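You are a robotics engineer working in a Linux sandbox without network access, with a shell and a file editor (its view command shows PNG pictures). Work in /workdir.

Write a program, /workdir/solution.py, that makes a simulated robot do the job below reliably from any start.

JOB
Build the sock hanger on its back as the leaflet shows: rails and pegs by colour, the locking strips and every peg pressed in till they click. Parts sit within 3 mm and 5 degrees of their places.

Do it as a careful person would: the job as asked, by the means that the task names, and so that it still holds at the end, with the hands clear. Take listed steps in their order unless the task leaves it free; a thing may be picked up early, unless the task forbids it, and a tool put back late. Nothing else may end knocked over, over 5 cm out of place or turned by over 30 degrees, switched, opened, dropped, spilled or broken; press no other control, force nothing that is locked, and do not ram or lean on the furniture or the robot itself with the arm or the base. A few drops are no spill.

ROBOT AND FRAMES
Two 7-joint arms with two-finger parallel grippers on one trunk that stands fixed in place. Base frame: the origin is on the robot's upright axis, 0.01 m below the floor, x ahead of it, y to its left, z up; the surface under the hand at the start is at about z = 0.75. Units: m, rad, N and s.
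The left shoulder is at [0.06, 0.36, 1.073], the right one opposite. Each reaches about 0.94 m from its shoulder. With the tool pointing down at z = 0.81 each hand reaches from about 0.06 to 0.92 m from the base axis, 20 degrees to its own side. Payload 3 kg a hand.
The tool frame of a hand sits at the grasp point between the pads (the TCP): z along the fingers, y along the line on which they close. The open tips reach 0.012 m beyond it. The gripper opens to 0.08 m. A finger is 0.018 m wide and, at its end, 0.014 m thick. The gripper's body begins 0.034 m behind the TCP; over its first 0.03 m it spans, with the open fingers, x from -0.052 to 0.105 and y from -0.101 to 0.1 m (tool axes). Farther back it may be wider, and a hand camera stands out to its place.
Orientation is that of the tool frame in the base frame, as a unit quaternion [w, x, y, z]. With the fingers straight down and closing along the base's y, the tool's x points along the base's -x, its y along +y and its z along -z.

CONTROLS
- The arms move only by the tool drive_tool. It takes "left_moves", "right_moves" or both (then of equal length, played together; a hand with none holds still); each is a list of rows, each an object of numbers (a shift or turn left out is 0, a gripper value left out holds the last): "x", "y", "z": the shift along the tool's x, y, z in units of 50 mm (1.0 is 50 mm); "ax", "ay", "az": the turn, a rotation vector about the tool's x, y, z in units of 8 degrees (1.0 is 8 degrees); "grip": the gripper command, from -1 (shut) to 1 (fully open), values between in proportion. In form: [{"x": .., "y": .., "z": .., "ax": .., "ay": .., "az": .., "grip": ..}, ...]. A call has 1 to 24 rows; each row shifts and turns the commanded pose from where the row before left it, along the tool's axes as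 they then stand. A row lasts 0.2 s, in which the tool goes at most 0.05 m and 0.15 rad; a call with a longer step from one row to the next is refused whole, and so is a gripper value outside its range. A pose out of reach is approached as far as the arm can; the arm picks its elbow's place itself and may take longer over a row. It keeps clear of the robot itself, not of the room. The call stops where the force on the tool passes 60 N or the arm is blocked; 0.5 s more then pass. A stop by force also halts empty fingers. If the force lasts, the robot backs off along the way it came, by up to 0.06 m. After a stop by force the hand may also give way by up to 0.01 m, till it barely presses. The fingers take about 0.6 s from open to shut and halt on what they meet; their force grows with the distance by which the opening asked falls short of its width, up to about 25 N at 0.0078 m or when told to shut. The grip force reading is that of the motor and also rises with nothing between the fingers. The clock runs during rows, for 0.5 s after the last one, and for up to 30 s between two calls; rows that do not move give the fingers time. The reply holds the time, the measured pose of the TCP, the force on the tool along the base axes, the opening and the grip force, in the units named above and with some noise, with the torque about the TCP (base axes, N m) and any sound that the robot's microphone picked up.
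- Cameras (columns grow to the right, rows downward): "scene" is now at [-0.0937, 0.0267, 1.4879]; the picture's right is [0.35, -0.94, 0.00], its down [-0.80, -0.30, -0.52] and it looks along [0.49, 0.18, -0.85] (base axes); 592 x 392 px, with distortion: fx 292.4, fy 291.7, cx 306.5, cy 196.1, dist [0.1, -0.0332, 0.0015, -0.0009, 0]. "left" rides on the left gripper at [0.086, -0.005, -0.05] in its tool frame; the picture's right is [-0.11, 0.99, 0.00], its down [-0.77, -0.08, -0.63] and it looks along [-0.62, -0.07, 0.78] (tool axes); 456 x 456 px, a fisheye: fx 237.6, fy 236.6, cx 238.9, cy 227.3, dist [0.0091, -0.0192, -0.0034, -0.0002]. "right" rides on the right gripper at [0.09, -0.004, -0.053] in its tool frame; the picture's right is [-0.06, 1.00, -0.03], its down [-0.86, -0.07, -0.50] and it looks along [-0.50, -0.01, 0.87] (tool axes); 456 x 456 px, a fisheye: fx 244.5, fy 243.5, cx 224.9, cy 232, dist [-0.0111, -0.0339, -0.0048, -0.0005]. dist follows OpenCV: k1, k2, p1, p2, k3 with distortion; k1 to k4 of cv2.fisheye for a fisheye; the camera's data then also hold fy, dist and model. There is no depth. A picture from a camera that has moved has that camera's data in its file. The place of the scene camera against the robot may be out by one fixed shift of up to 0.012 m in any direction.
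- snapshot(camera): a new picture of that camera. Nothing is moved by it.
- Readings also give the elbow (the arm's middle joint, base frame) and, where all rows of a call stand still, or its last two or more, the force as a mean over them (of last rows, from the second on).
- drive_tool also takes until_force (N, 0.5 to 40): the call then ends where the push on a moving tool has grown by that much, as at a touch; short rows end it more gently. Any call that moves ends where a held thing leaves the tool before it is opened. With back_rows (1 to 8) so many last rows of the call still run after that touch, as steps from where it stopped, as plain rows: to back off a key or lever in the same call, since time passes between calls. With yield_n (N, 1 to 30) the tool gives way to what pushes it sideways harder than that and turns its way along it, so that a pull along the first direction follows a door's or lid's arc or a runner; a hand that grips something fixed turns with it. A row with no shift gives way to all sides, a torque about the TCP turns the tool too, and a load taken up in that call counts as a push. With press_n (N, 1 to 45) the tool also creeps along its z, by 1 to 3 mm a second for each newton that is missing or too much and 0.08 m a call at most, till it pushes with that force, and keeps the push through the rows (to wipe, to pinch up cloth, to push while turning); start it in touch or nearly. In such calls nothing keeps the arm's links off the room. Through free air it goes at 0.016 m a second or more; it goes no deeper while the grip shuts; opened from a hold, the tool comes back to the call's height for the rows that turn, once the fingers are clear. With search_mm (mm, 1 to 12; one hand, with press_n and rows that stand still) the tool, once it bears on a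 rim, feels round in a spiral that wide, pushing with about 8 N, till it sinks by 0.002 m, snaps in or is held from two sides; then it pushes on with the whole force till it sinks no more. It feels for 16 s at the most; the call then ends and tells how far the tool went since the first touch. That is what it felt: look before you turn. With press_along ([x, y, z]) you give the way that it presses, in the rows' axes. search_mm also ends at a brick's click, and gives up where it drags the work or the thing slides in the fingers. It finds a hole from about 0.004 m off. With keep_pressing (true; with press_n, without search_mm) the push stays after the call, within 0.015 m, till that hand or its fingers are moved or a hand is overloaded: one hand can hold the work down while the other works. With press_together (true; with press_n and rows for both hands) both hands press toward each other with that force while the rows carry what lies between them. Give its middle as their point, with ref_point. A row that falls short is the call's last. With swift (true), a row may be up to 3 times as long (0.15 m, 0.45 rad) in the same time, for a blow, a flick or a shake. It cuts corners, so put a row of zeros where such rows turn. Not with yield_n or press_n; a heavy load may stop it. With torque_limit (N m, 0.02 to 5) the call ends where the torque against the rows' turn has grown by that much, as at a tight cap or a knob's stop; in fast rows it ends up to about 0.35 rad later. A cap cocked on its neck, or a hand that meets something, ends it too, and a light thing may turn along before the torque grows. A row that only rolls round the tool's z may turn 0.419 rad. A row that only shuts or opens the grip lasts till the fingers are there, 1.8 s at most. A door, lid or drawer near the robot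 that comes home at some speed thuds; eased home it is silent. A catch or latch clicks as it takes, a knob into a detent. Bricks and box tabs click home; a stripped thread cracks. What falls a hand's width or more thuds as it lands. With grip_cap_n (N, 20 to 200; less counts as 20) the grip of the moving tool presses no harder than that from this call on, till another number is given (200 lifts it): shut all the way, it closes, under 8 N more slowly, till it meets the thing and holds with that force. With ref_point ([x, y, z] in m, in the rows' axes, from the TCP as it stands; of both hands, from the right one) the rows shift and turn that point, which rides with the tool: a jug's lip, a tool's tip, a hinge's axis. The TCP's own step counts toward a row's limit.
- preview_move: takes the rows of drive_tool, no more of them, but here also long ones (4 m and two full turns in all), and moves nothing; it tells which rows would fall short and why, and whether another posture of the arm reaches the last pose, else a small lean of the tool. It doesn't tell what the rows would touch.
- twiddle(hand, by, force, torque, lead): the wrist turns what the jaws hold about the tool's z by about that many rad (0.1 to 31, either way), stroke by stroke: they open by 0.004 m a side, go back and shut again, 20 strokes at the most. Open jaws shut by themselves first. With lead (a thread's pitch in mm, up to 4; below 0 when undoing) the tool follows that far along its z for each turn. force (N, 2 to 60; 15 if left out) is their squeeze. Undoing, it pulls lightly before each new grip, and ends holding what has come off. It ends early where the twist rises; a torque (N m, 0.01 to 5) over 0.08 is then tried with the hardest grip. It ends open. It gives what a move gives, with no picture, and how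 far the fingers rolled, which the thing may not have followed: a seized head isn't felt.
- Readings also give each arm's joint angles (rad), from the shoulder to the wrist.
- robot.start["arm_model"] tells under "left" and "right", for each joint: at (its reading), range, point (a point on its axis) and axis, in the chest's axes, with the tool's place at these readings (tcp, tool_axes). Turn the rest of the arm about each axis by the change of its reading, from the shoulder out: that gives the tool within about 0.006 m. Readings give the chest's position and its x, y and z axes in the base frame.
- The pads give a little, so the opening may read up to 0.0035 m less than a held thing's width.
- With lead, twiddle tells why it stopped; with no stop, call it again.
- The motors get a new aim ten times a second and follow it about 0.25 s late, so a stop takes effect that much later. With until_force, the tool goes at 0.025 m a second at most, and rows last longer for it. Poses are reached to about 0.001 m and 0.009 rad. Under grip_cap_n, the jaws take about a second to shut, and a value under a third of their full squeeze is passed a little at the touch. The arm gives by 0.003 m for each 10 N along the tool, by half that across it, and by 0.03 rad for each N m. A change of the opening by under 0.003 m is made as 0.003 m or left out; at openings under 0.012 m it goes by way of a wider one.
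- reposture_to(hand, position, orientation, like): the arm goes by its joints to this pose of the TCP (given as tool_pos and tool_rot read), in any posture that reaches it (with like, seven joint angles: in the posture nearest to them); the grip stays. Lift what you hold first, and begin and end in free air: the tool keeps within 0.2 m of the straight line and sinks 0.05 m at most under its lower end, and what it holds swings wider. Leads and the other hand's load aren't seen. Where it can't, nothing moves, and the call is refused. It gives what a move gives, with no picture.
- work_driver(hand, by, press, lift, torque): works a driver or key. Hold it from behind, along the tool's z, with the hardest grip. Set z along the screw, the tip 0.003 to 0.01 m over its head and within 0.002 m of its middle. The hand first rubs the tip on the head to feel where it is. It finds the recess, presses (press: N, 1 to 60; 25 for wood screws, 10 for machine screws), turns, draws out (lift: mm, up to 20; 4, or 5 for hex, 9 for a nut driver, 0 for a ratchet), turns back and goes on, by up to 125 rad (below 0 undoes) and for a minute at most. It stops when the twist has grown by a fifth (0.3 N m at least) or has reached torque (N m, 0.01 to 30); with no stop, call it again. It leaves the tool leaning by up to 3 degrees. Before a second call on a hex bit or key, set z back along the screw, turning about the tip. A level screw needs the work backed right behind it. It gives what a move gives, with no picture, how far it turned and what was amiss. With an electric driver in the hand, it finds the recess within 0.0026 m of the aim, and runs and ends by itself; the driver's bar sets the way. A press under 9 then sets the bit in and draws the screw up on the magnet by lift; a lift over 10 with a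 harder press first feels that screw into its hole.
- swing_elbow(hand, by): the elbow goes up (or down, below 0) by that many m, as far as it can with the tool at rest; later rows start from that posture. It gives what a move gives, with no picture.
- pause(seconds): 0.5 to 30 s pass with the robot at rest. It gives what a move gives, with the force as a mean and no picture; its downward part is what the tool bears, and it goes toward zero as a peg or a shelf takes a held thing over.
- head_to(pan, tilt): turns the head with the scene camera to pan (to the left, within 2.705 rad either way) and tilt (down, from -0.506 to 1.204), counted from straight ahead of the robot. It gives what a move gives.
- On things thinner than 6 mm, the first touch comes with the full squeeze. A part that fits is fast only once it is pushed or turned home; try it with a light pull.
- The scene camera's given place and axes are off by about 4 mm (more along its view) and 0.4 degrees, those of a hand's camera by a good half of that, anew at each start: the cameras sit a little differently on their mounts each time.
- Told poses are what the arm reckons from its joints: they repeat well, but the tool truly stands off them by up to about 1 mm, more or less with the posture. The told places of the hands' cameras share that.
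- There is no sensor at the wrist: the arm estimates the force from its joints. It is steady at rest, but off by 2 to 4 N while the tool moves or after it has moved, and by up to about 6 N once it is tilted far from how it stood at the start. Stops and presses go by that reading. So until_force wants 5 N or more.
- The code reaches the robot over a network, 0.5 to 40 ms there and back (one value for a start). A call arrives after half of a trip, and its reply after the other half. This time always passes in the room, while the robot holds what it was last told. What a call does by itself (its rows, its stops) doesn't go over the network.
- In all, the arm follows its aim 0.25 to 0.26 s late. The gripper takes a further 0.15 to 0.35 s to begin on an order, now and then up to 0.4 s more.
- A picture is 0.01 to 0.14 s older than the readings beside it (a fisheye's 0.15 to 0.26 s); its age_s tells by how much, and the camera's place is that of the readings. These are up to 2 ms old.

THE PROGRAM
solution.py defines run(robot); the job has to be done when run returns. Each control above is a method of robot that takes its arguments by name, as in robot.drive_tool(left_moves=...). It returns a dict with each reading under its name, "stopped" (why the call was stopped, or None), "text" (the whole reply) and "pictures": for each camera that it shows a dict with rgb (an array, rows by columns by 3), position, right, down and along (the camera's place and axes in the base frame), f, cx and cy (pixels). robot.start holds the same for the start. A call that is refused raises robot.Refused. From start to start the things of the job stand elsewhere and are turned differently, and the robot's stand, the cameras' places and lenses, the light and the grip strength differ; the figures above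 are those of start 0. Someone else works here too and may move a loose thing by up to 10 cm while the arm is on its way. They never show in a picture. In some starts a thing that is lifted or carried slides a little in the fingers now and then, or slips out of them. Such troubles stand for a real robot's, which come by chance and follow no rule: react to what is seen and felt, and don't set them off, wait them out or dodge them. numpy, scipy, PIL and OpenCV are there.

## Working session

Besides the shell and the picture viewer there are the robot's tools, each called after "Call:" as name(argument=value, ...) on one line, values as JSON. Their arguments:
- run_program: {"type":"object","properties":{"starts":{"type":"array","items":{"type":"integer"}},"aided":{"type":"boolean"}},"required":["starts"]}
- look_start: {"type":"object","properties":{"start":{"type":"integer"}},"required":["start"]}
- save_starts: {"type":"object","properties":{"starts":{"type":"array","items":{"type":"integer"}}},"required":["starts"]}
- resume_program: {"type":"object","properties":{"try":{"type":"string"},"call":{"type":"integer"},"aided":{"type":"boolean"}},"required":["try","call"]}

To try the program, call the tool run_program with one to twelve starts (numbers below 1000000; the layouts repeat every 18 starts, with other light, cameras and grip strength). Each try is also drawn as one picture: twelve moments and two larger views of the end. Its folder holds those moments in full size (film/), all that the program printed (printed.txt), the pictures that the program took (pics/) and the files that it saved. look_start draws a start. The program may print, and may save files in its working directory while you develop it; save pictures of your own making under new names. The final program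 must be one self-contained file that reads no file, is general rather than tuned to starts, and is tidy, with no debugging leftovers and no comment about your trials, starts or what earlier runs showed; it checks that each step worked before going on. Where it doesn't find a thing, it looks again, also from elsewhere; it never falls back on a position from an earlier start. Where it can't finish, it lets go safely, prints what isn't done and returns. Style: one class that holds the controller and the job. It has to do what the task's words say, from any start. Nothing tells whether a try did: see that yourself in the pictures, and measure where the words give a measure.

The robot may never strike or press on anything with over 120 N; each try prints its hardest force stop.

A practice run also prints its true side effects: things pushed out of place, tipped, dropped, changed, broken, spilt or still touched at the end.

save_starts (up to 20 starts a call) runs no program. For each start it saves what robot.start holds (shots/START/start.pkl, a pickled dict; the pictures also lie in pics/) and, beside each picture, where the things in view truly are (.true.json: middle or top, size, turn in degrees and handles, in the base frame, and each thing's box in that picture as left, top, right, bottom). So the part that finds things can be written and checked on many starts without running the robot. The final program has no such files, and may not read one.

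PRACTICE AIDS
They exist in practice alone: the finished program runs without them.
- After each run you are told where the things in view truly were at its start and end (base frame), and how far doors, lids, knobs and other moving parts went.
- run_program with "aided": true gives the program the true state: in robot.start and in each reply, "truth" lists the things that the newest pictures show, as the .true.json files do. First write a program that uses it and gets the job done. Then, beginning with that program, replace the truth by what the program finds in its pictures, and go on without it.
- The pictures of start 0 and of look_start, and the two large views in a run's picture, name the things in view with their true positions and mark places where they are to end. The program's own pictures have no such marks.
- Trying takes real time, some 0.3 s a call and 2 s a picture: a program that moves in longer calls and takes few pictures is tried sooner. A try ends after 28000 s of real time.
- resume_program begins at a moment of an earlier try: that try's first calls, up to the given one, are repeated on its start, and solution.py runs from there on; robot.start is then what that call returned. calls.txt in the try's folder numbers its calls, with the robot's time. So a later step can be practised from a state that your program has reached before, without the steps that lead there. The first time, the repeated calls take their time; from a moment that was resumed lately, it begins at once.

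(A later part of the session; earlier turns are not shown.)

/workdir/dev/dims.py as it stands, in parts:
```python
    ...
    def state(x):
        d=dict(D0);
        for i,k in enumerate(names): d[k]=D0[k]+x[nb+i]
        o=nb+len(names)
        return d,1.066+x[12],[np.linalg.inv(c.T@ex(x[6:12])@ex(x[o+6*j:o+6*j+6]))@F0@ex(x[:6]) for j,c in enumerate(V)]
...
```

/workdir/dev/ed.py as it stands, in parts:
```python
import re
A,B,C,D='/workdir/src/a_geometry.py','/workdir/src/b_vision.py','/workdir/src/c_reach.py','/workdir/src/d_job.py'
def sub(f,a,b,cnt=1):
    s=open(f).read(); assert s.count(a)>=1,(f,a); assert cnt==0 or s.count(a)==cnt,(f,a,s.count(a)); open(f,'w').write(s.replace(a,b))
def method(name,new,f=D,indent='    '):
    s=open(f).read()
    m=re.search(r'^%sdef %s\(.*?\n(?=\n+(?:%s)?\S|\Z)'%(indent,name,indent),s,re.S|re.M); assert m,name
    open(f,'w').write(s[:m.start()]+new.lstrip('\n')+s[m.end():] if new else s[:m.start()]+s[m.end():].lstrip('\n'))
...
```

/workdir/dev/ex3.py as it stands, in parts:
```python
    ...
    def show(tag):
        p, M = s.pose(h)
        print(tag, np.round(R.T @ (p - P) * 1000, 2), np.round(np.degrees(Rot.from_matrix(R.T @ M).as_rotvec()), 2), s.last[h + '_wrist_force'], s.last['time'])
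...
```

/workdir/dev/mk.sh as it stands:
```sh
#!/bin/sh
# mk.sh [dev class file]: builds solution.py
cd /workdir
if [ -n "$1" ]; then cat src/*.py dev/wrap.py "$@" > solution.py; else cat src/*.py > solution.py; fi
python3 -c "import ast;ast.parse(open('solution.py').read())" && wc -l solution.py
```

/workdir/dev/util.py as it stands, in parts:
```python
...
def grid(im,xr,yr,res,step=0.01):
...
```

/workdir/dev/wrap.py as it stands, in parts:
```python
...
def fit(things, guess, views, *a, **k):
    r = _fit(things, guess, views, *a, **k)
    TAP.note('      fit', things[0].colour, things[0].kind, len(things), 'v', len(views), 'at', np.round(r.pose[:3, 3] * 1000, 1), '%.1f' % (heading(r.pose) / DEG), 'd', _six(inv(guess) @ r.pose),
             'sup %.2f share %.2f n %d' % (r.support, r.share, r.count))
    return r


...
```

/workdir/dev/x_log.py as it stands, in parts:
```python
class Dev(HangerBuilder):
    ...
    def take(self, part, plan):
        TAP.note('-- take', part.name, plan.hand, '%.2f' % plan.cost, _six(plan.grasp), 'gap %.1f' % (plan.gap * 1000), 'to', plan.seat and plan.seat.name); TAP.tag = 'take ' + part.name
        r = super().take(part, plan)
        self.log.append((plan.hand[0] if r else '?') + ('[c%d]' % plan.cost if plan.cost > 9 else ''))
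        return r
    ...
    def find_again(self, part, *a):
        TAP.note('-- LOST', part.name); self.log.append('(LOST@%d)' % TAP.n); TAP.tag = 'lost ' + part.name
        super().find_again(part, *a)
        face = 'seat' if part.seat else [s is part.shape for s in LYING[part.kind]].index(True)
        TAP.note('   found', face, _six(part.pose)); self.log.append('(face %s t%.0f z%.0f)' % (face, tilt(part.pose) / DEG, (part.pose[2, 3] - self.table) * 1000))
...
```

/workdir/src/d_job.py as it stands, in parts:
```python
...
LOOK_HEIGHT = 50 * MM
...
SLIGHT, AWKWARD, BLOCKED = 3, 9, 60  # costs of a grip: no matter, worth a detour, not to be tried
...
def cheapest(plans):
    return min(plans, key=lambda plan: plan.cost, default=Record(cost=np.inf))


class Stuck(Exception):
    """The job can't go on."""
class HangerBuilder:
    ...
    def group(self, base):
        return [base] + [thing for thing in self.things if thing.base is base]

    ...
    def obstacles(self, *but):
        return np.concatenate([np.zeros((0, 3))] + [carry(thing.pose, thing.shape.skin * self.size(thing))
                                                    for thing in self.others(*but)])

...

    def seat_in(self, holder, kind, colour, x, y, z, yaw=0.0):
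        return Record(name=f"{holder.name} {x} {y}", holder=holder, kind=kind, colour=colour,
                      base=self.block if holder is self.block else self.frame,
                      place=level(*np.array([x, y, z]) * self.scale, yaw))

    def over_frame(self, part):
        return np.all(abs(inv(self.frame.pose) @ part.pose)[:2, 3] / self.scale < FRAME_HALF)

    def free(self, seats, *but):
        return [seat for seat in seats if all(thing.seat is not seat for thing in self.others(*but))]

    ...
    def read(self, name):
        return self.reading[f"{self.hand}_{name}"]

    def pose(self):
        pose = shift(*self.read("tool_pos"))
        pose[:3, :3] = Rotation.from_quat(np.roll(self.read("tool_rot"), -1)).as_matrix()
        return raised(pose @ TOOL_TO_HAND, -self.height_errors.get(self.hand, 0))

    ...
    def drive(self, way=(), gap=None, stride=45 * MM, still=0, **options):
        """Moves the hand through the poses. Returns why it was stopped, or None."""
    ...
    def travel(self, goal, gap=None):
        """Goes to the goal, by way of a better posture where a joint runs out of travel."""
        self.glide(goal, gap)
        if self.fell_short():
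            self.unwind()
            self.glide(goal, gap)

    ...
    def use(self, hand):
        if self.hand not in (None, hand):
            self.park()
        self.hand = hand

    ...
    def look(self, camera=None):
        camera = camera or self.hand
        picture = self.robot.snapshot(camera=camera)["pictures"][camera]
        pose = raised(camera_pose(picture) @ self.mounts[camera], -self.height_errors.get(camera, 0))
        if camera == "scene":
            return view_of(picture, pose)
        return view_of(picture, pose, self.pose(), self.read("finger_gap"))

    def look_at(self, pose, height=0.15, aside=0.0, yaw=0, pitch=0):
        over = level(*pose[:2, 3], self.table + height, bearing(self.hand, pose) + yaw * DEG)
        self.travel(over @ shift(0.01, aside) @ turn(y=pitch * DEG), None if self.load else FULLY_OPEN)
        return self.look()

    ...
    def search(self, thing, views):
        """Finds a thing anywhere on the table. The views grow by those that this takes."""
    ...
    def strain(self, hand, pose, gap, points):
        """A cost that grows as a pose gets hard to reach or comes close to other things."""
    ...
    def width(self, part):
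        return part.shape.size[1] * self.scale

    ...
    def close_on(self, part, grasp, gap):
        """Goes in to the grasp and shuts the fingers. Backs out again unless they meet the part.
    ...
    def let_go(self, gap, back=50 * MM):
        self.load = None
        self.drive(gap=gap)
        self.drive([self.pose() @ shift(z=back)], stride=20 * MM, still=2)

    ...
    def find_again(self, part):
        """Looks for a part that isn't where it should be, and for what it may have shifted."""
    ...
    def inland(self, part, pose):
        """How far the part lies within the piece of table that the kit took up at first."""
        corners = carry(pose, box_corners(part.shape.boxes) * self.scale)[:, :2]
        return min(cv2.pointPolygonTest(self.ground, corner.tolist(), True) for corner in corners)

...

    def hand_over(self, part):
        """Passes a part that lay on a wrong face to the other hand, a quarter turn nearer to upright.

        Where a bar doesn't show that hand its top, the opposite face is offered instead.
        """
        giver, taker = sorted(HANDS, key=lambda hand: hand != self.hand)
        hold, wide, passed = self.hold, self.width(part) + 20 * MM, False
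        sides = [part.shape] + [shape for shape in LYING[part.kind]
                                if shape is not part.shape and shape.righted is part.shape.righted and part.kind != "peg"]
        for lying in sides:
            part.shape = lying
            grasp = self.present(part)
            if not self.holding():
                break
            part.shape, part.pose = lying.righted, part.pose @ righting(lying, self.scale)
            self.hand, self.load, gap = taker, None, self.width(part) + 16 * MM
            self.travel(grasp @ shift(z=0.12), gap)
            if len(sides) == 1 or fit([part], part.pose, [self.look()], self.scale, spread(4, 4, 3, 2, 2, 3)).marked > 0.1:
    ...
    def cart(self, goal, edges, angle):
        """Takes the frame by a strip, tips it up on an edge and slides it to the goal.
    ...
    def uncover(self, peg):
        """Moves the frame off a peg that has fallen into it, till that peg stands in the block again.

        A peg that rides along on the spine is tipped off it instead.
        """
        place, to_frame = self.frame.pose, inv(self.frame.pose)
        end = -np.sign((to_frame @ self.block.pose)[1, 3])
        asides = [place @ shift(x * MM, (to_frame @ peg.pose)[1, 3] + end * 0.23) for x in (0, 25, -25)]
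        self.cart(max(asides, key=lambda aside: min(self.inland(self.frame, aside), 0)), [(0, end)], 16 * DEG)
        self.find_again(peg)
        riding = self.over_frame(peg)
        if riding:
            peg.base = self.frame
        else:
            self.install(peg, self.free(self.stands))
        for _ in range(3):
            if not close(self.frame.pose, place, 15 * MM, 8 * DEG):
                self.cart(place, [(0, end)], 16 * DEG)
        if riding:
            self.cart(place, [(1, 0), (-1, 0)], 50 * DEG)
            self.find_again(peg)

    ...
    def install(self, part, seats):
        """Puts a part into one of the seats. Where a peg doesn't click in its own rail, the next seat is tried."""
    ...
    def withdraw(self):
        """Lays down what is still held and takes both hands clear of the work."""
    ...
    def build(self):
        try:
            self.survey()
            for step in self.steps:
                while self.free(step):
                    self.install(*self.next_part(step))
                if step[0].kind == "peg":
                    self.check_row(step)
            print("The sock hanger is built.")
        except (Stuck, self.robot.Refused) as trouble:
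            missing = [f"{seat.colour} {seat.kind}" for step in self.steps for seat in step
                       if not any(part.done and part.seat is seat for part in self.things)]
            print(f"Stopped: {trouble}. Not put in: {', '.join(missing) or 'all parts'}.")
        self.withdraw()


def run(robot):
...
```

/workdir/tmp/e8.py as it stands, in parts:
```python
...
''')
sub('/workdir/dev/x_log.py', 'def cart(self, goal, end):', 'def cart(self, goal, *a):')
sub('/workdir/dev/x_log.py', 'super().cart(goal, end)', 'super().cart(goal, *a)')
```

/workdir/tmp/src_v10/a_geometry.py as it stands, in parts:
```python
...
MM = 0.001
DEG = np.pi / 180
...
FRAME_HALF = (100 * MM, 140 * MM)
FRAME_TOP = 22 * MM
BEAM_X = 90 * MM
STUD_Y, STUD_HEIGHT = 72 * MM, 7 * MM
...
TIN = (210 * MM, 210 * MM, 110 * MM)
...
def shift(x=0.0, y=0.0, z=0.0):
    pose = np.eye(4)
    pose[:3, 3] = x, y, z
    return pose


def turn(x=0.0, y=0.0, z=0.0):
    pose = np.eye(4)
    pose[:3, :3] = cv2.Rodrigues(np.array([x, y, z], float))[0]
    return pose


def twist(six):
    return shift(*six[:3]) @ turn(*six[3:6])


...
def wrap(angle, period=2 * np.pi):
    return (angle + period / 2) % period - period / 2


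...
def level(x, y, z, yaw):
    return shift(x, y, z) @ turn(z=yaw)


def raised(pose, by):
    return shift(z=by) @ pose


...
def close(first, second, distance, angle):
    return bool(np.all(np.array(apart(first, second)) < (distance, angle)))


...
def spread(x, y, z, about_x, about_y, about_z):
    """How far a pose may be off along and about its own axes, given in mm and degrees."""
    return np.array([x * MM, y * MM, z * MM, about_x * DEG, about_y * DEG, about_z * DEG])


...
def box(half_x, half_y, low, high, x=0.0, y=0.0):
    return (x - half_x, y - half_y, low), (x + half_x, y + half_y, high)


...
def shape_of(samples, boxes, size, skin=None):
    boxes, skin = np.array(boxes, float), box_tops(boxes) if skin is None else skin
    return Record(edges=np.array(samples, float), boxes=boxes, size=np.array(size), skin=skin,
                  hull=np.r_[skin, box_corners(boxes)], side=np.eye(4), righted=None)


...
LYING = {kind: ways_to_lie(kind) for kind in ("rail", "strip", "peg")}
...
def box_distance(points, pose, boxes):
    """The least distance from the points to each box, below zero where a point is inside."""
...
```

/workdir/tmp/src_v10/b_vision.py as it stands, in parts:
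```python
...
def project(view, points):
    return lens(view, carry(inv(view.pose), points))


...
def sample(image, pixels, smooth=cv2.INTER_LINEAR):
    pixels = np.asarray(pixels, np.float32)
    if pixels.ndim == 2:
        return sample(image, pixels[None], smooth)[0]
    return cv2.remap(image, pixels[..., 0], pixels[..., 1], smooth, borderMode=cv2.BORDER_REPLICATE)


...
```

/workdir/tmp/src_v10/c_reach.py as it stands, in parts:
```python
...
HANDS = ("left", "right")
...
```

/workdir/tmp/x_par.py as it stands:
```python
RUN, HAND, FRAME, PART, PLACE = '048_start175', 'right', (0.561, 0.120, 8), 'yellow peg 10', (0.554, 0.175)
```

```bash
cd /workdir && cat src/b_vision.py src/c_reach.py
```

```text
# ---------------------------------------------------------------- pictures

def camera_pose(picture):
    """The camera's pose as the robot tells it."""
    left, _, right = np.linalg.svd(np.array([picture[k] for k in ("right", "down", "along")], float).T)
    pose = shift(*picture["position"])
    pose[:3, :3] = left @ right
    return pose


def balanced(rgb):
    """The picture with its colour cast removed, going by the dark grey table top."""
    rgb = rgb.astype(np.float32)
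    coarse = cv2.blur(rgb, (7, 7))[::4, ::4].reshape(-1, 3)
    top = coarse.max(1)
    grey = coarse[(top > 25) & (top < 125) & (top - coarse.min(1) < 0.3 * top)]
    if len(grey) < 200:
        return rgb
    return rgb / np.median(grey / grey.mean(1, keepdims=True), axis=0)


def view_of(picture, pose, hand=None, gap=0.0):
    rgb = balanced(np.asarray(picture["rgb"]))
    return Record(
        rgb=rgb, hsv=cv2.cvtColor(cv2.GaussianBlur(rgb, (0, 0), 0.7) / 255, cv2.COLOR_RGB2HSV),
        focal=np.array([picture["f"], picture.get("fy", picture["f"])], float),
        centre=np.array([picture["cx"], picture["cy"]], float),
        dist=np.r_[picture.get("dist", ()), np.zeros(5)], fisheye=picture.get("model") == "fisheye",
        pose=pose, hand=hand, gap=gap, masks={})


def lens(view, local):
    """The pixels of points given in the camera's frame."""
    k = view.dist
    if view.fisheye:
        radius = norm(local[:, :2], axis=1) + 1e-12
        angle = np.minimum(np.arctan2(radius, local[:, 2]), 1.35)
        bent = angle * np.polyval([k[3], k[2], k[1], k[0], 1], angle ** 2)
        return local[:, :2] * (bent / radius)[:, None] * view.focal + view.centre
    x, y = np.clip(local[:, :2] / np.maximum(local[:, 2:], 1e-6), -1.6, 1.6).T
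    square = x * x + y * y
    gain = np.polyval([k[4], k[1], k[0], 1], square)
    return np.c_[x * gain + 2 * k[2] * x * y + k[3] * (square + 2 * x * x),
                 y * gain + 2 * k[3] * x * y + k[2] * (square + 2 * y * y)] * view.focal + view.centre


def project(view, points):
    return lens(view, carry(inv(view.pose), points))


def in_sight(view, points, solids=()):
    """Which points are inside the picture and behind neither the hand nor one of the solids."""
    local = carry(inv(view.pose), points)
    pixels = lens(view, local)
    seen = ((pixels > 4) & (pixels < np.array(view.rgb.shape[1::-1]) - 5)).all(1)
    seen &= unit(local)[:, 2] > np.cos(58 * DEG)
    if view.hand is not None:
        solids = [(view.hand, hand_boxes(view.gap)), *solids]
    for pose, boxes in solids:
        seen[seen] = ~hidden(view.pose[:3, 3], points[seen], pose, boxes)
    return seen


def sample(image, pixels, smooth=cv2.INTER_LINEAR):
    pixels = np.asarray(pixels, np.float32)
    if pixels.ndim == 2:
        return sample(image, pixels[None], smooth)[0]
    return cv2.remap(image, pixels[..., 0], pixels[..., 1], smooth, borderMode=cv2.BORDER_REPLICATE)


def ramp(values, middle, width):
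    return np.clip((values - middle) / width + 0.5, 0, 1)


def mask(view, colour):
    """How well each pixel has this colour, from 0 to 1."""
    if colour not in view.masks:
        hue, saturation, value = cv2.split(view.hsv)
        if colour == "white":
            result = ramp(value * (1 - saturation), 0.52, 0.4) * ramp(-saturation, -0.3, 0.2)
        else:
            middle, half, least = HUES[colour]
            result = (ramp(-abs(wrap(hue - middle, 360)), -half, 8) * ramp(saturation, least, 0.14)
                      * ramp(saturation * value, 0.06, 0.05))
        view.masks[colour] = result.astype(np.float32)
    return view.masks[colour]


def blank_out(view, colour, points):
    """Leaves it open whether the part of the picture that the points span has this colour."""
    pixels = project(view, points[carry(inv(view.pose), points)[:, 2] > 0])
    if len(pixels) > 2:
        outline = [cv2.convexHull(np.int32(pixels))]
        cv2.polylines(cv2.fillPoly(mask(view, colour), outline, 0.5), outline, True, 0.5, 5)


# ---------------------------------------------------------------- finding things

CELL = 3 * MM
MAP_X, MAP_Y = np.arange(0.1, 1.1, CELL), np.arange(-0.8, 1.1, CELL)


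def top_map(views, colours, z, solids=(), neutral=()):
    """A map of the plane at height z: 1 where it has one of the colours, -1 where not.

    It is 0 where the plane is unseen or has a neutral colour.
    """
    grid = np.stack([*np.meshgrid(MAP_X, MAP_Y, indexing="ij"), np.full((len(MAP_X), len(MAP_Y)), z)], -1)
    points = grid.reshape(-1, 3)
    total, weights = 0.0, 1e-6
    for view in views:
        image, blank = (np.minimum(sum(mask(view, colour) for colour in some), 1) for some in (colours, neutral))
        weight = in_sight(view, points, solids) / norm(points - view.pose[:3, 3], axis=1) ** 4
        weight = weight.reshape(grid.shape[:2])
        total += weight * sample(np.float32((2 * image - 1) * (1 - blank)), project(view, points).reshape(*weight.shape, 2))
        weights += weight
    return (total / weights).astype(np.float32)


def footprint(boxes, yaw, half, grow=0.0):
    """The turned boxes from above, as a square piece of map round their origin."""
    image = np.zeros((2 * half + 1, 2 * half + 1), np.uint8)
    for low, high in boxes:
        outline = np.array(rectangle(*((high - low)[:2] / 2 + grow - CELL / 2), *(high + low)[:2] / 2))
        cells = outline @ turn(z=yaw)[:2, :2].T / CELL + half
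        cv2.fillConvexPoly(image, np.int32(np.round(cells[:, ::-1] * 16)), 1, shift=4)
    return image.astype(np.float32)


def matches(chart, boxes, count, upright=False):
    """The best places (score, x, y, yaw) where the map shows the boxes' footprint and nothing round it.

    An upright thing covers the map behind it too.
    """
    best, best_yaw = np.full(chart.shape, -1.0), np.zeros(chart.shape)
    half = int((norm(box_corners(boxes)[:, :2], axis=1).max() + 0.05) / CELL)
    outer = boxes - [(0, 0, 0), (30 * MM * upright, 0, 0)]
    for yaw in np.arange(-90, 90, 2.5) * DEG / (1 + upright):
        inside = footprint(boxes, yaw, half)
        around = np.maximum(footprint(outer, yaw, half, 18 * MM * (1 + upright))
                            - footprint(boxes, yaw, half, 6 * MM), 0)
        score = cv2.filter2D(chart, -1, (inside / inside.sum() - around / around.sum()) / 2,
                             borderType=cv2.BORDER_CONSTANT)
        best_yaw[score > best] = yaw
        best = np.maximum(best, score)
    found = []
    for _ in range(count):
        i, j = np.unravel_index(best.argmax(), best.shape)
        found.append((best[i, j], MAP_X[i], MAP_Y[j], best_yaw[i, j]))
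        local = np.stack(np.meshgrid(MAP_X - MAP_X[i], MAP_Y - MAP_Y[j], indexing="ij"), -1)
        local = abs(local @ turn(z=best_yaw[i, j])[:2, :2])
        best[(local < box_corners(boxes)[:, :2].max(0) + 10 * MM).all(2)] = -1
    return found


# ---------------------------------------------------------------- measuring things

def usable_edges(view, edges, pose, scale, solids, with_creases):
    """The samples that show as a clean step: points, pixels, inward normals and cues.

    Creases run between the top and a side, which may be too dark to show against the table.
    """
    points = edges[:, 0] * scale
    to_camera = inv(view.pose) @ pose
    pixels = lens(view, carry(to_camera, points))
    along = lens(view, carry(to_camera, points + edges[:, 1] * MM)) - pixels
    normals = unit(np.c_[-along[:, 1], along[:, 0]])
    to_eye = inv(to_camera)[:3, 3] - points
    front = np.array([(edges[:, i] * to_eye).sum(1) > 0 for i in (2, 4)])
    top = np.array([edges[:, i] @ pose[2, :3] > 0.9 for i in (2, 4)])
    width = np.array([((lens(view, carry(to_camera, points + edges[:, i] * scale)) - pixels) * normals).sum(1)
                      for i in (3, 5)])
    creases = with_creases & top.any(0) & (front & (abs(width) > 2)).all(0)
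    front = np.where(creases, top, front & (abs(width) > 0.3))
    cues, inward = np.where(creases, CREASE, edges[:, 6, 0]), np.where(front[0], width[0], width[1])
    keep = (front[0] != front[1]) & (abs(inward) > 2) & (front[0] | (cues < HOLE))
    keep[keep] = in_sight(view, carry(pose, points[keep]), solids)
    return points[keep], pixels[keep], (normals * np.sign(inward)[:, None])[keep], cues[keep]


def find_steps(view, colour, pixels, normals, cues, radius):
    """How far along each normal the picture steps into the colour, and whether it does at all."""
    pitch, span = 0.25, 7
    offsets = np.arange(-radius - 2 * span * pitch, radius + 2 * span * pitch + 1e-6, pitch)
    line = pixels[:, None] + offsets[None, :, None] * normals[:, None]
    aside = np.c_[-normals[:, 1], normals[:, 0]][:, None]
    rgb = sum(sample(view.rgb, line + k * aside, cv2.INTER_CUBIC) for k in (-1, 0, 1)) / 3
    shade = rgb.max(2)
    member = np.where(np.isin(cues, (CREASE, HOLE))[:, None], shade / (shade.max(1, keepdims=True) + 1),
                      sum(sample(mask(view, colour), line + k * aside) for k in (-1, 1)) / 2)
    slope = gaussian_filter1d(rgb, 2.5, axis=1, order=1, mode="nearest") / pitch
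    rise = np.roll(member, -span, 1) - np.roll(member, 2 * span - 3, 1)
    score = norm(slope, axis=2) * np.clip(rise, 0, 0.6) * (1 - 0.4 * (offsets / radius) ** 2)
    rows, at = np.arange(len(pixels)), np.where(abs(offsets) <= radius, score, -1).argmax(1)
    steep = (slope * unit(rgb[rows, at + span] - rgb[rows, at - span])[:, None]).sum(2)
    peak = np.where(abs(np.arange(len(offsets)) - at[:, None]) <= 5, steep, -1e9).argmax(1)
    before, top, after = (steep[rows, peak + k] for k in (-1, 0, 1))
    found = (top >= before) & (top >= after) & (top > 4) & (rise[rows, at] > 0.2)
    fine = np.clip(0.5 * (before - after) / (before - 2 * top + after - 1e-6), -1, 1)
    return offsets[peak] + pitch * fine, found


def fit(things, guess, views, scale, loose, solids=(), radii=(7, 4, 2.5, 2), camera_loose=()):
    """Fits the edges of things that move as one, from a guess at the pose of the first of them.

    The guess may be off by about `loose`. With camera_loose (six figures for the camera's mount,
    one for the scale) these are fitted too. `support` is the share of the edges that agree, for
    the motion in the plane that they confirm least. Pegs that ride along only hide things.
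    """
    sigma = np.r_[loose, 0.25, camera_loose]
    state = np.zeros(14)
    places = [np.eye(4)] + [inv(things[0].pose) @ thing.pose for thing in things[1:]]

    def misses(values, seen):
        body, mount = guess @ twist(values), twist(values[7:13])
        return np.concatenate([
            ((lens(view, carry(inv(view.pose @ mount) @ body, points * (scale + values[13])))
              - target) * normals).sum(1) - values[6] for view, points, target, normals in seen])

    for radius in radii:
        pose, size = guess @ twist(state), scale + state[13]
        own = [(pose @ place, thing.shape.boxes * size) for thing, place in zip(things, places)]
        seen, found, marks = [], np.zeros(0, bool), np.zeros(0, bool)
        for view, (i, thing) in product(views, enumerate(things)):
            if i and thing.kind == "peg":
                continue
            moved = Record(**{**vars(view), "pose": view.pose @ twist(state[7:13])})
            others = own if thing.kind == "frame" else own[:i] + own[i + 1:]
            points, pixels, normals, cues = usable_edges(moved, thing.shape.edges, own[i][0], size,
                                                         [*solids, *others], thing.kind in ("rail", "strip"))
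            if len(points):
                offset, hit = find_steps(view, thing.colour, pixels, normals, cues, radius)
                target = pixels + offset[:, None] * normals
                keep = hit | (cues != CREASE)  # a crease shows only in some lights
                seen.append((view, carry(places[i], points[keep]) / size, target[keep], normals[keep]))
                found, marks = np.r_[found, hit[keep]], np.r_[marks, cues[keep] >= HOLE]
        if found.sum() < 12:
            return Record(pose=guess, support=0.0, share=0.0, marked=0.0, count=len(found), mount=np.eye(4), scale=scale)
        miss = misses(state, seen)
        slopes = np.array([(misses(state + 1e-3 * s * np.eye(14)[i], seen) - miss) * 1e3
                           for i, s in enumerate(sigma)]).T
        before = state[:len(sigma)] / sigma
        step = np.zeros(len(sigma))
        for tolerance in np.geomspace(radius / 2, max(0.35, radius / 8), 6):
            trust = found / (1 + ((miss + slopes @ step) / tolerance) ** 2) ** 1.5 / 0.6 ** 2
            step = -np.linalg.solve((slopes.T * trust) @ slopes + np.eye(len(sigma)),
                                    slopes.T @ (trust * miss) + before)
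        state[:len(sigma)] += step * sigma
    agrees = found & (abs(miss + slopes @ step) < 0.8)
    planar = unit(slopes[:, [0, 1, 5]] / sigma[[0, 1, 5]] * (1, 1, 4 / things[0].shape.size[:2].max()))
    whole, part = planar.T @ planar, planar[agrees].T @ planar[agrees]
    support = np.linalg.eigvals(np.linalg.solve(whole + 0.05 * np.eye(3), part)).real.min()
    return Record(pose=guess @ twist(state), support=support, share=agrees[~marks].mean(), count=len(agrees),
                  marked=(agrees[marks] - 0.25).sum() / (marks.sum() + 12), mount=twist(state[7:13]), scale=scale + state[13])


def merit(result):
    return result.share + result.support + result.marked


def peg_swing(view, colour, hold, scale):
    """Roughly the swing about the TCP that brings a held peg's tip to where the hand's camera sees it."""
    axis = project(view, carry(view.hand @ hold, np.outer(np.arange(45, -70, -0.25) * MM, (0, 0, 1))))
    hue, saturation, _ = sample(view.hsv, axis, cv2.INTER_NEAREST).T
    hue = wrap(hue - hue[0], 360)
    alike = (abs(hue - np.median(hue[:80])) < 11) & (saturation > 0.73 * np.median(saturation[:80]))
    tip = axis[np.cumsum(np.maximum(alike, sample(mask(view, colour), axis)) - 0.6).argmax()]
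    foot, down = np.r_[PEG_FOOT, PEG_FOOT * (-1, 1, 1)] * scale, unit(axis[-1] - axis[0])
    return min(np.arange(-40, 40, 0.25) * DEG, key=lambda swing: abs(
        ((project(view, carry(view.hand @ turn(y=swing) @ hold, foot)) - tip) @ down).max()))


# ---------------------------------------------------------------- the arms

HANDS = ("left", "right")
SIDE = {"left": 1, "right": -1}
ROW_KEYS, ROW_UNITS = ("x", "y", "z", "ax", "ay", "az"), spread(50, 50, 50, 8, 8, 8)
FULLY_OPEN = 80 * MM
SHORTEST_SPAN, LONGEST_SPAN = 0.2126, 0.7194


def shoulder(hand):
    return np.array([0.06, 0.36 * SIDE[hand], 1.073])


def bearing(hand, pose):
    x, y, _ = pose[:3, 3] - shoulder(hand)
    return np.arctan2(y, x)


def wrist_span(hand, pose):
    """The distance from the shoulder to the wrist with the hand at this pose."""
    x, y, z = carry(inv(pose), shoulder(hand))
    return np.hypot(np.hypot(x, y) - 0.088, z - 0.207)


def wrist_roll(hand, pose):
    """About how far the last joint stands from the middle of its range."""
    return wrap(heading(pose) - bearing(hand, pose) + SIDE[hand] * 45 * DEG)


def reach_margin(hand, pose):
    span = wrist_span(hand, pose)
    return min(LONGEST_SPAN - span, span - SHORTEST_SPAN, 0.1 * (2.55 - abs(wrist_roll(hand, pose))))


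def within_reach(hand, pose, margin=3 * MM):
    """The pose, shifted toward or away from the shoulder as far as the arm needs."""
    outward = np.array([np.cos(bearing(hand, pose)), np.sin(bearing(hand, pose))])
    for _ in range(6):
        span = wrist_span(hand, pose)
        pose = shift(*outward * (np.clip(span, SHORTEST_SPAN + margin, LONGEST_SPAN - margin) - span)) @ pose
    return pose


def straight(start, end, stride):
    """The poses after start on the straight way to end, each within one row of the last."""
    six = untwist(inv(start) @ end)
    count = int(max(norm(six[:3]) / stride, norm(six[3:]) / 0.14)) + 1
    return [start @ twist(six * (i + 1) / count) for i in range(count)]


def sweep(hand, start, end):
    """Poses from start to end that turn the hand the way round that its wrist allows."""
    angle = (wrist_roll(hand, end) - wrist_roll(hand, start)) + (bearing(hand, end) - bearing(hand, start))
    first, last = (np.r_[pose[:3, 3], untwist(pose @ turn(z=-heading(pose)))[3:]] for pose in (start, end))
    count = int(max(norm((last - first)[:3]) / 0.04, (abs(angle) + norm((last - first)[3:])) / 0.135)) + 2
    return [twist(first + (last - first) * s) @ turn(z=heading(start) + angle * s)
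            for s in np.linspace(0, 1, count)]


def run_in(goal):
    """The last two poses of a way. The arm rounds off small steps, so the last one is kept large."""
    return [raised(goal, 5 * MM) @ turn(x=1.5 * DEG), goal]
```

```bash
cd /workdir && python3 - <<'E'
s=open('dev/x_log.py').read()
s=s.replace("face = 'seat' if part.seat else [s is part.shape for s in LYING[part.kind]].index(True)","face = 'seat' if part.seat else ([s is part.shape for s in LYING[part.kind]] + [True]).index(True)")
open('dev/x_log.py','w').write(s)
s=open('src/d_job.py').read()
s=s.replace("[(1, 0), (-1, 0)], 50 * DEG","[(1, 0), (-1, 0)], 34 * DEG")
open('src/d_job.py','w').write(s)
E
sh dev/mk.sh dev/x_log.py dev/x_res.py tmp/x_par.py
```

```text
1955 solution.py
```

Call:
resume_program(try="048_start175", call=437, aided=true)

```text
start 175: the program ran to its end; ended at 1130 s after 116 calls; force stops 0; side effects: none; picture: runs/051_start175/film.png
truly, at the start (base frame, m): hanger frame middle [0.566, 0.119, 0.743], turned -84.0 degrees; blue rail middle [0.658, 0.395, 0.737], turned 89.0 degrees; yellow rail middle [0.499, 0.303, 0.737], turned 117.0 degrees; green rail middle [0.402, 0.101, 0.737], turned 2.0 degrees; pink rail middle [0.718, 0.153, 0.737], turned 164.0 degrees; blue swivel peg middle [0.652, -0.112, 0.771], turned 102.0 degrees; blue swivel peg middle [0.644, -0.158, 0.771], turned -97.0 degrees; blue swivel peg middle [0.584, -0.195, 0.771], turned 129.0 degrees; yellow swivel peg middle [0.694, -0.168, 0.771], turned 25.0 degrees; yellow swivel peg middle [0.661, -0.066, 0.771], turned -92.0 degrees; yellow swivel peg middle [0.611, -0.056, 0.771], turned 101.0 degrees; green swivel peg middle [0.686, -0.214, 0.771], turned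 -55.0 degrees; green swivel peg middle [0.593, -0.148, 0.771], turned 54.0 degrees; green swivel peg middle [0.635, -0.204, 0.771], turned -13.0 degrees; pink swivel peg middle [0.712, -0.076, 0.771], turned -3.0 degrees; pink swivel peg middle [0.602, -0.102, 0.771], turned 30.0 degrees
truly, at the end (base frame, m): hanger frame middle [0.563, 0.121, 0.751], turned -83.0 degrees; blue rail middle [0.551, 0.222, 0.758], turned 97.0 degrees; yellow rail middle [0.56, 0.155, 0.754], turned 97.0 degrees; green rail middle [0.568, 0.088, 0.75], turned 97.0 degrees; pink rail middle [0.577, 0.021, 0.746], turned -83.0 degrees; blue swivel peg middle [0.6, 0.226, 0.789], turned 96.0 degrees; blue swivel peg middle [0.552, 0.22, 0.789], turned -84.0 degrees; blue swivel peg middle [0.503, 0.214, 0.789], turned 96.0 degrees; yellow swivel peg middle [0.585, 0.199, 0.737], turned 90.0 degrees; yellow swivel peg middle [0.56, 0.153, 0.785], turned -83.0 degrees; yellow swivel peg middle [0.511, 0.147, 0.785], turned 97.0 degrees; green swivel peg middle [0.686, -0.214, 0.771], turned -55.0 degrees; green swivel peg middle [0.593, -0.149, 0.771], turned 54.0 degrees; green swivel peg middle [0.635, -0.205, 0.771], turned -12.0 degrees; pink swivel peg middle [0.712, -0.076, 0.771], turned -2.0 degrees; pink swivel peg middle [0.602, -0.103, 0.771], turned 30.0 degrees
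Stopped: the yellow peg 10 is nowhere to be seen. Not put in: yellow peg, green peg, green peg, green peg, pink peg, pink peg, pink peg.
s0.938 G41 (LOST@0)(face 0 t0 z5) yP[room@7 c37][CART@7(search white frame@20) [2. 1. 0.]](LOST@20)(face 0 t0 z6)[CART@49<pop@54>(search white frame@58) [-0. -0. -0.]][CART@58(search white frame@70) [ 3.  2. -1.]](LOST@70) tilts 3,3,3,3,3,3,3,3,91,3,3,
```

```bash
cd /workdir && cat dev/ed.py && python3 - <<'E'
exec(open('dev/ed.py').read())
method('cart','''    def cart(self, goal, end):
        """Takes the frame by a side, tips it up on one end (1 or -1 along its y) and slides it to the goal."""
        start, gap = self.frame.pose, self.width(self.strips[0]) + 11 * MM
        hinge = shift(y=end * FRAME_HALF[1] * self.scale)
        arc = [hinge @ turn(x=-end * angle * DEG) @ inv(hinge) for angle in range(0, 17, 2)]
        way = [start @ pose for pose in arc] + [goal @ pose for pose in arc[::-1]]
        here, there = self.obstacles(*self.strips), self.obstacles(*self.group(self.frame))
        handles = [raised(level(*np.array([x, -end * STUD_Y, z * MM]) * self.scale, yaw * DEG), 12 * MM)
                   for x, z, yaw in product((BEAM_X, -BEAM_X), (14, 18, 22), (90, -90))]
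        plan = cheapest(Record(cost=self.strain(hand, start @ handle, gap, here) + 200 * (handle[2, 3] - FRAME_TOP)
                               + max(self.strain(hand, pose @ handle, gap, there) for pose in way),
                               hand=hand, handle=handle) for hand, handle in product(HANDS, handles))
        if plan.cost > 2 * AWKWARD:
            raise Stuck("neither hand can move the frame")
        self.use(plan.hand)
        self.travel(raised(start @ plan.handle, LOOK_HEIGHT), gap)
        if self.close_on(self.strips[0], start @ plan.handle, gap):
            self.drive([pose @ plan.handle for pose in way], stride=12 * MM)
            self.let_go(gap)
        self.search(self.frame, [self.look_at(goal, 0.2)])
''')
method('uncover','''    def uncover(self, peg):
        """Moves the frame off a peg that has fallen into it, till that peg stands in the block again."""
        place, to_frame = self.frame.pose, inv(self.frame.pose)
        end = -np.sign((to_frame @ self.block.pose)[1, 3])
        asides = [place @ shift(x * MM, (to_frame @ peg.pose)[1, 3] + end * 0.23) for x in (0, 25, -25)]
        self.cart(max(asides, key=lambda aside: min(self.inland(self.frame, aside), 0)), end)
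        self.find_again(peg)
        if not self.over_frame(peg):
            self.install(peg, self.free(self.stands))
        for _ in range(3):
            if not close(self.frame.pose, place, 15 * MM, 8 * DEG):
                self.cart(place, end)
        if not peg.seat:
            raise Stuck(f"the {peg.name} is lodged in the frame")
''')
E
diff tmp/src_v10/d_job.py src/d_job.py | tail -20
echo "RUN, HAND, FRAME, PART, PLACE = '048_start178','right',(0.488,0.159,9),'green peg 7',(0.493,-0.012)" > tmp/x_par.py
sh dev/mk.sh dev/x_log.py dev/x_res.py tmp/x_par.py
```

```text
import re
A,B,C,D='/workdir/src/a_geometry.py','/workdir/src/b_vision.py','/workdir/src/c_reach.py','/workdir/src/d_job.py'
def sub(f,a,b,cnt=1):
    s=open(f).read(); assert s.count(a)>=1,(f,a); assert cnt==0 or s.count(a)==cnt,(f,a,s.count(a)); open(f,'w').write(s.replace(a,b))
def method(name,new,f=D,indent='    '):
    s=open(f).read()
    m=re.search(r'^%sdef %s\(.*?\n(?=\n+(?:%s)?\S|\Z)'%(indent,name,indent),s,re.S|re.M); assert m,name
    open(f,'w').write(s[:m.start()]+new.lstrip('\n')+s[m.end():] if new else s[:m.start()]+s[m.end():].lstrip('\n'))
def func(f,name,new): method(name,new,f,'')
<                        key=lambda result: merit(result) - min(tilt(result.pose), 0.1), default=None)
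<             if best and merit(best) > 0.8 and norm((best.pose - place)[:2, 3]) < 60 * MM:
---
>             charts = self.charts_of(part, views, within)
>             best = max(*self.lying_fits(part, views, charts[:5]), *self.balancing_fits(part, views, charts[4:]),
>                        *(self.standing_fit(part.colour, hole, views, self.solids(part)) for hole in holes),
>                        key=lambda result: merit(result) - min(tilt(result.pose), 0.1) + 0.2 * bool(result.seat))
>             if merit(best) > 0.8 and norm((best.pose - place)[:2, 3]) < 60 * MM:
758c773
<             place = best.pose if best else place
---
>             place = best.pose
935c950
<             self.find_again(peg)
---
>             raise Stuck(f"the {peg.name} is lodged in the frame")
969c984
<         if not part.seat and self.ease(part):
---
>         if part.shape is not SHAPES["peg"] and self.ease(part):
1944 solution.py
```

Call:
resume_program(try="048_start178", call=529, aided=true)

```text
start 178: the program ran to its end; ended at 1081 s after 39 calls; force stops 0; side effects: none; picture: runs/052_start178/film.png
truly, at the start (base frame, m): hanger frame middle [0.484, 0.161, 0.762], turned -81.0 degrees; blue rail middle [0.484, 0.542, 0.755], turned -79.0 degrees; yellow rail middle [0.468, 0.372, 0.755], turned -104.0 degrees; green rail middle [0.42, 0.454, 0.755], turned -93.0 degrees; pink rail middle [0.458, 0.685, 0.755], turned -151.0 degrees; blue swivel peg middle [0.573, -0.063, 0.792], turned 113.0 degrees; blue swivel peg middle [0.466, -0.107, 0.792], turned -100.0 degrees; blue swivel peg middle [0.525, -0.252, 0.792], turned 26.0 degrees; yellow swivel peg middle [0.612, -0.16, 0.792], turned -133.0 degrees; yellow swivel peg middle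 [0.486, -0.155, 0.792], turned 94.0 degrees; yellow swivel peg middle [0.519, -0.085, 0.792], turned -46.0 degrees; green swivel peg middle [0.539, -0.133, 0.792], turned 32.0 degrees; green swivel peg middle [0.578, -0.23, 0.792], turned -140.0 degrees; green swivel peg middle [0.505, -0.203, 0.792], turned -30.0 degrees; pink swivel peg middle [0.631, -0.208, 0.792], turned -70.0 degrees; pink swivel peg middle [0.559, -0.182, 0.792], turned -24.0 degrees
truly, at the end (base frame, m): hanger frame middle [0.487, 0.159, 0.762], turned -81.0 degrees; blue rail middle [0.469, 0.27, 0.763], turned -81.0 degrees; yellow rail middle [0.481, 0.196, 0.763], turned -81.0 degrees; green rail middle [0.492, 0.122, 0.763], turned -81.0 degrees; pink rail middle [0.505, 0.048, 0.763], turned 99.0 degrees; blue swivel peg middle [0.416, 0.261, 0.798], turned -80.0 degrees; blue swivel peg middle [0.469, 0.27, 0.798], turned -80.0 degrees; blue swivel peg middle [0.523, 0.279, 0.798], turned 100.0 degrees; yellow swivel peg middle [0.428, 0.187, 0.798], turned 99.0 degrees; yellow swivel peg middle [0.481, 0.195, 0.798], turned 100.0 degrees; yellow swivel peg middle [0.534, 0.204, 0.799], turned -81.0 degrees; green swivel peg middle [0.439, 0.113, 0.798], turned 99.0 degrees; green swivel peg middle [0.492, 0.122, 0.798], turned -81.0 degrees; green swivel peg middle [0.546, 0.131, 0.798], turned -81.0 degrees; pink swivel peg middle [0.632, -0.208, 0.792], turned -70.0 degrees; pink swivel peg middle [0.559, -0.181, 0.792], turned -24.0 degrees
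The sock hanger is built.
s1.040 G46 (LOST@0)(face 2 t0 z-0) gPrf1.3! tilts
```

```bash
cd /workdir && cp -r src tmp/src_v11 && awk 'length>120{print FILENAME": "FNR": "$0}' src/*.py; grep -n "count" dev/wrap.py; grep -n "seat.name\|\.name" src/d_job.py | head -20; python3 -m pyflakes --version 2>&1 | head -1; cat dev/wrap.py
```

```text
src/a_geometry.py: 296:     "tin": shape_of([], [box(TIN[0] * x, TIN[1] * y, 0, TIN[2]) for x, y in ((0.5, 0.2), (0.38, 0.38), (0.2, 0.5))], TIN),
src/b_vision.py: 117:         total += weight * sample(np.float32((2 * image - 1) * (1 - blank)), project(view, points).reshape(*weight.shape, 2))
src/b_vision.py: 240:             return Record(pose=guess, support=0.0, share=0.0, marked=0.0, count=len(found), mount=np.eye(4), scale=scale)
src/b_vision.py: 256:                   marked=(agrees[marks] - 0.25).sum() / (marks.sum() + 12), mount=twist(state[7:13]), scale=scale + state[13])
src/d_job.py: 101:         return np.minimum(box_distance(points, pose, boxes), (boxes * pose[2, :3]).min(1).sum(1) + pose[2, 3] - self.table)
src/d_job.py: 840:                                 if shape is not part.shape and shape.righted is part.shape.righted and part.kind != "peg"]
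src/d_job.py: 849:             if len(sides) == 1 or fit([part], part.pose, [self.look()], self.scale, spread(4, 4, 3, 2, 2, 3)).marked > 0.1:
54:             'sup %.2f share %.2f n %d' % (r.support, r.share, r.count))
112:        return Record(name=f"{holder.name} {x} {y}", holder=holder, kind=kind, colour=colour,
275:        raise Stuck(f"the {thing.name} is nowhere to be seen")
472:            raise Stuck(f"neither hand can get at the {part.name}")
774:        raise Stuck(f"the {part.name} is nowhere to be seen")
808:            raise Stuck(f"there is no room to lay the {part.name} down")
950:            raise Stuck(f"the {peg.name} is lodged in the frame")
1029:            raise Stuck(f"the {part.name} won't go home")
python3.13: No module named pyflakes


# ================================================================ development only
import pickle as _pickle, traceback as _traceback


class Tap:
    """Logs every call."""
    def __init__(self, robot):
        self._robot, self.start, self.Refused = robot, robot.start, robot.Refused
        self.n, self.last, self.shots, self.tag = 0, robot.start, [], ''
        self.file = open('trace.txt', 'w')

    def note(self, *a):
        print(*a, file=self.file, flush=True)

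    def __getattr__(self, name):
        def call(**kw):
            self.n += 1
            try:
                r = getattr(self._robot, name)(**kw)
            except self.Refused as e:
                self.note(self.n, name, 'REFUSED', e)
                raise
            if name == 'snapshot':
                self.shots.append(dict(n=self.n, tag=self.tag, cam=kw['camera'], pic=r['pictures'][kw['camera']], truth=r.get('truth'),
                                       reading={k: v for k, v in self.last.items() if k != 'pictures'}))
                self.note(self.n, 'snapshot', kw['camera'], '#%d' % (len(self.shots) - 1), self.tag)
            elif 'time' in r:
                self.last = r
                h = kw.get('hand') or ('right' if 'right_moves' in kw else 'left')
                known = set(self.start) | {'truth'}
                extra = {k: v for k, v in r.items() if k not in known and 'joints allow' not in k and 'mean force' not in k and 'stopped in' not in k}
                q = r[h + '_tool_rot']
                p = np.eye(4); p[:3, :3] = Rotation.from_quat(np.roll(q, -1)).as_matrix(); p = p @ TOOL_TO_HAND
                lean = untwist(turn(z=-heading(p)) @ p)[3:5] / DEG
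                self.note(self.n, name[:5], h[0], len(kw.get(h + '_moves', ())), {k: v for k, v in kw.items() if 'moves' not in k and name != 'reposture_to'} or '', 't', r['time'],
                          r[h + '_tool_pos'], 'yaw %.1f lean %.1f %.1f' % (heading(p) / DEG, *lean), 'F', r[h + '_wrist_force'], 'gap', r[h + '_finger_gap'], r[h + '_grasp_force'], *(['J', np.round(r[h + '_joint angles'], 1).tolist()] if r[h + '_tool_pos'][2] > 0.93 and self.n > 50 else []),
                          ('STOP ' + r['stopped'].replace('the force on the tool changed by as much as was asked', 'FORCE').split('; the commanded')[0][:230]) if r['stopped'] else '', extra or '')
            return r
        return call


def _six(p):
    return np.array2string(untwist(p) / spread(1, 1, 1, 1, 1, 1), precision=2, suppress_small=True, max_line_width=200)


_fit = fit


def fit(things, guess, views, *a, **k):
    r = _fit(things, guess, views, *a, **k)
    TAP.note('      fit', things[0].colour, things[0].kind, len(things), 'v', len(views), 'at', np.round(r.pose[:3, 3] * 1000, 1), '%.1f' % (heading(r.pose) / DEG), 'd', _six(inv(guess) @ r.pose),
             'sup %.2f share %.2f n %d' % (r.support, r.share, r.count))
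    return r


def run(robot):
    global TAP
    TAP = Tap(robot)
    job = Dev(TAP)
    try:
        job.build()
    except Exception:
        TAP.note(_traceback.format_exc()); print(_traceback.format_exc()[-150:])
    finally:
        _pickle.dump(TAP.shots, open('shots.pkl', 'wb'))
        _pickle.dump({k: v for k, v in vars(job).items() if k not in ('robot', 'views')}, open('state.pkl', 'wb'))
```

```bash
cd /workdir && python3 - <<'E'
exec(open('dev/ed.py').read())
sub(A,'''    "tin": shape_of([], [box(TIN[0] * x, TIN[1] * y, 0, TIN[2]) for x, y in ((0.5, 0.2), (0.38, 0.38), (0.2, 0.5))], TIN),
''','''    "tin": shape_of([], [box(TIN[0] * x, TIN[1] * y, 0, TIN[2])
                         for x, y in ((0.5, 0.2), (0.38, 0.38), (0.2, 0.5))], TIN),
''')
sub(B,'''        weight = weight.reshape(grid.shape[:2])
        total += weight * sample(np.float32((2 * image - 1) * (1 - blank)), project(view, points).reshape(*weight.shape, 2))
''','''        weight, pixels = weight.reshape(grid.shape[:2]), project(view, points).reshape(*grid.shape[:2], 2)
        total += weight * sample(np.float32((2 * image - 1) * (1 - blank)), pixels)
''')
sub(B,"marked=0.0, count=len(found), mount","marked=0.0, mount")
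sub(B,'''    return Record(pose=guess @ twist(state), support=support, share=agrees[~marks].mean(), count=len(agrees),
                  marked=(agrees[marks] - 0.25).sum() / (marks.sum() + 12), mount=twist(state[7:13]), scale=scale + state[13])
''','''    return Record(pose=guess @ twist(state), mount=twist(state[7:13]), scale=scale + state[13], support=support,
                  share=agrees[~marks].mean(), marked=(agrees[marks] - 0.25).sum() / (marks.sum() + 12))
''')
sub(B,'''    one for the scale) these are fitted too. `support` is the share of the edges that agree, for
    the motion in the plane that they confirm least. Pegs that ride along only hide things.
''','''    one for the scale) these are fitted too. `share` is the share of the edges that agree, and
    `support` that share for the motion in the plane that they confirm least. `marked` is above
    zero where the holes or dots of a bar's top show. Pegs that ride along only hide things.
''')
sub(D,'''        return np.minimum(box_distance(points, pose, boxes), (boxes * pose[2, :3]).min(1).sum(1) + pose[2, 3] - self.table)
''','''        lowest = (boxes * pose[2, :3]).min(1).sum(1) + pose[2, 3]
        return np.minimum(box_distance(points, pose, boxes), lowest - self.table)
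''')
sub(D,'''        sides = [part.shape] + [shape for shape in LYING[part.kind]
                                if shape is not part.shape and shape.righted is part.shape.righted and part.kind != "peg"]
''','''        sides = [part.shape] + [shape for shape in LYING[part.kind] if part.kind != "peg"
                                and shape is not part.shape and shape.righted is part.shape.righted]
''')
sub(D,'''            if len(sides) == 1 or fit([part], part.pose, [self.look()], self.scale, spread(4, 4, 3, 2, 2, 3)).marked > 0.1:
''','''            if len(sides) == 1 or self.shows_top(part):
''')
sub(D,'''    def hand_over(self, part):
''','''    def shows_top(self, bar):
        return fit([bar], bar.pose, [self.look()], self.scale, spread(4, 4, 3, 2, 2, 3)).marked > 0.1

    def hand_over(self, part):
''')
sub(D,'''        return Record(name=f"{holder.name} {x} {y}", holder=holder, kind=kind, colour=colour,
                      base=self.block if holder is self.block else self.frame,
''','''        return Record(holder=holder, base=self.block if holder is self.block else self.frame, kind=kind, colour=colour,
''')
sub('dev/wrap.py',"'sup %.2f share %.2f n %d' % (r.support, r.share, r.count)","'sup %.2f share %.2f' % (r.support, r.share)")
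sub('dev/x_log.py',"plan.seat and plan.seat.name","plan.seat and (plan.seat.holder.name, np.round(plan.seat.place[:2, 3] * 1000).tolist())")
E
awk 'length>120{print FILENAME": "FNR": "$0}' src/*.py; grep -n "untried == \|in seats\|not in but\|thing in (" src/d_job.py
```

```text
86:        return [thing for thing in self.things if thing.pose is not None and thing not in but]
89:        return 1.0 if thing in (self.leaflet, self.tin) else self.scale
120:        return [seat for seat in seats if all(thing.seat is not seat for thing in self.others(*but))]
235:        if thing in (self.frame, self.block):
246:                        COLOURS if thing in (self.frame, self.block) else ())
375:        for thing in (self.leaflet, *self.rails, *self.strips):
428:        return cheapest(self.best_grip(part, seat, source) for seat in seats)
698:                stances = [(peg, self.stance(peg, views, ASLANT)) for peg in self.things if peg.seat in seats]
1005:            firm |= untried == [plan.seat]
1017:            elif inside and plan.seat in seats and plan.seat.holder is self.block:
```

```bash
cd /workdir && python3 - <<'E'
exec(open('dev/ed.py').read())
method('seat_in','''    def seat_in(self, holder, kind, colour, x, y, z, yaw=0.0):
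        """A place for a part of this kind and colour. Seats, like things, are told apart by their names."""
        return Record(name=f"{holder.name} {x} {y}", holder=holder, kind=kind, colour=colour,
                      base=self.block if holder is self.block else self.frame,
                      place=level(*np.array([x, y, z]) * self.scale, yaw))
''')
sub(D,'''or 'all parts'}.")
        self.withdraw()
''','''or 'all parts'}.")
        finally:
            self.withdraw()
''')
E
sh dev/mk.sh dev/x_log.py
```

```text
1929 solution.py
```

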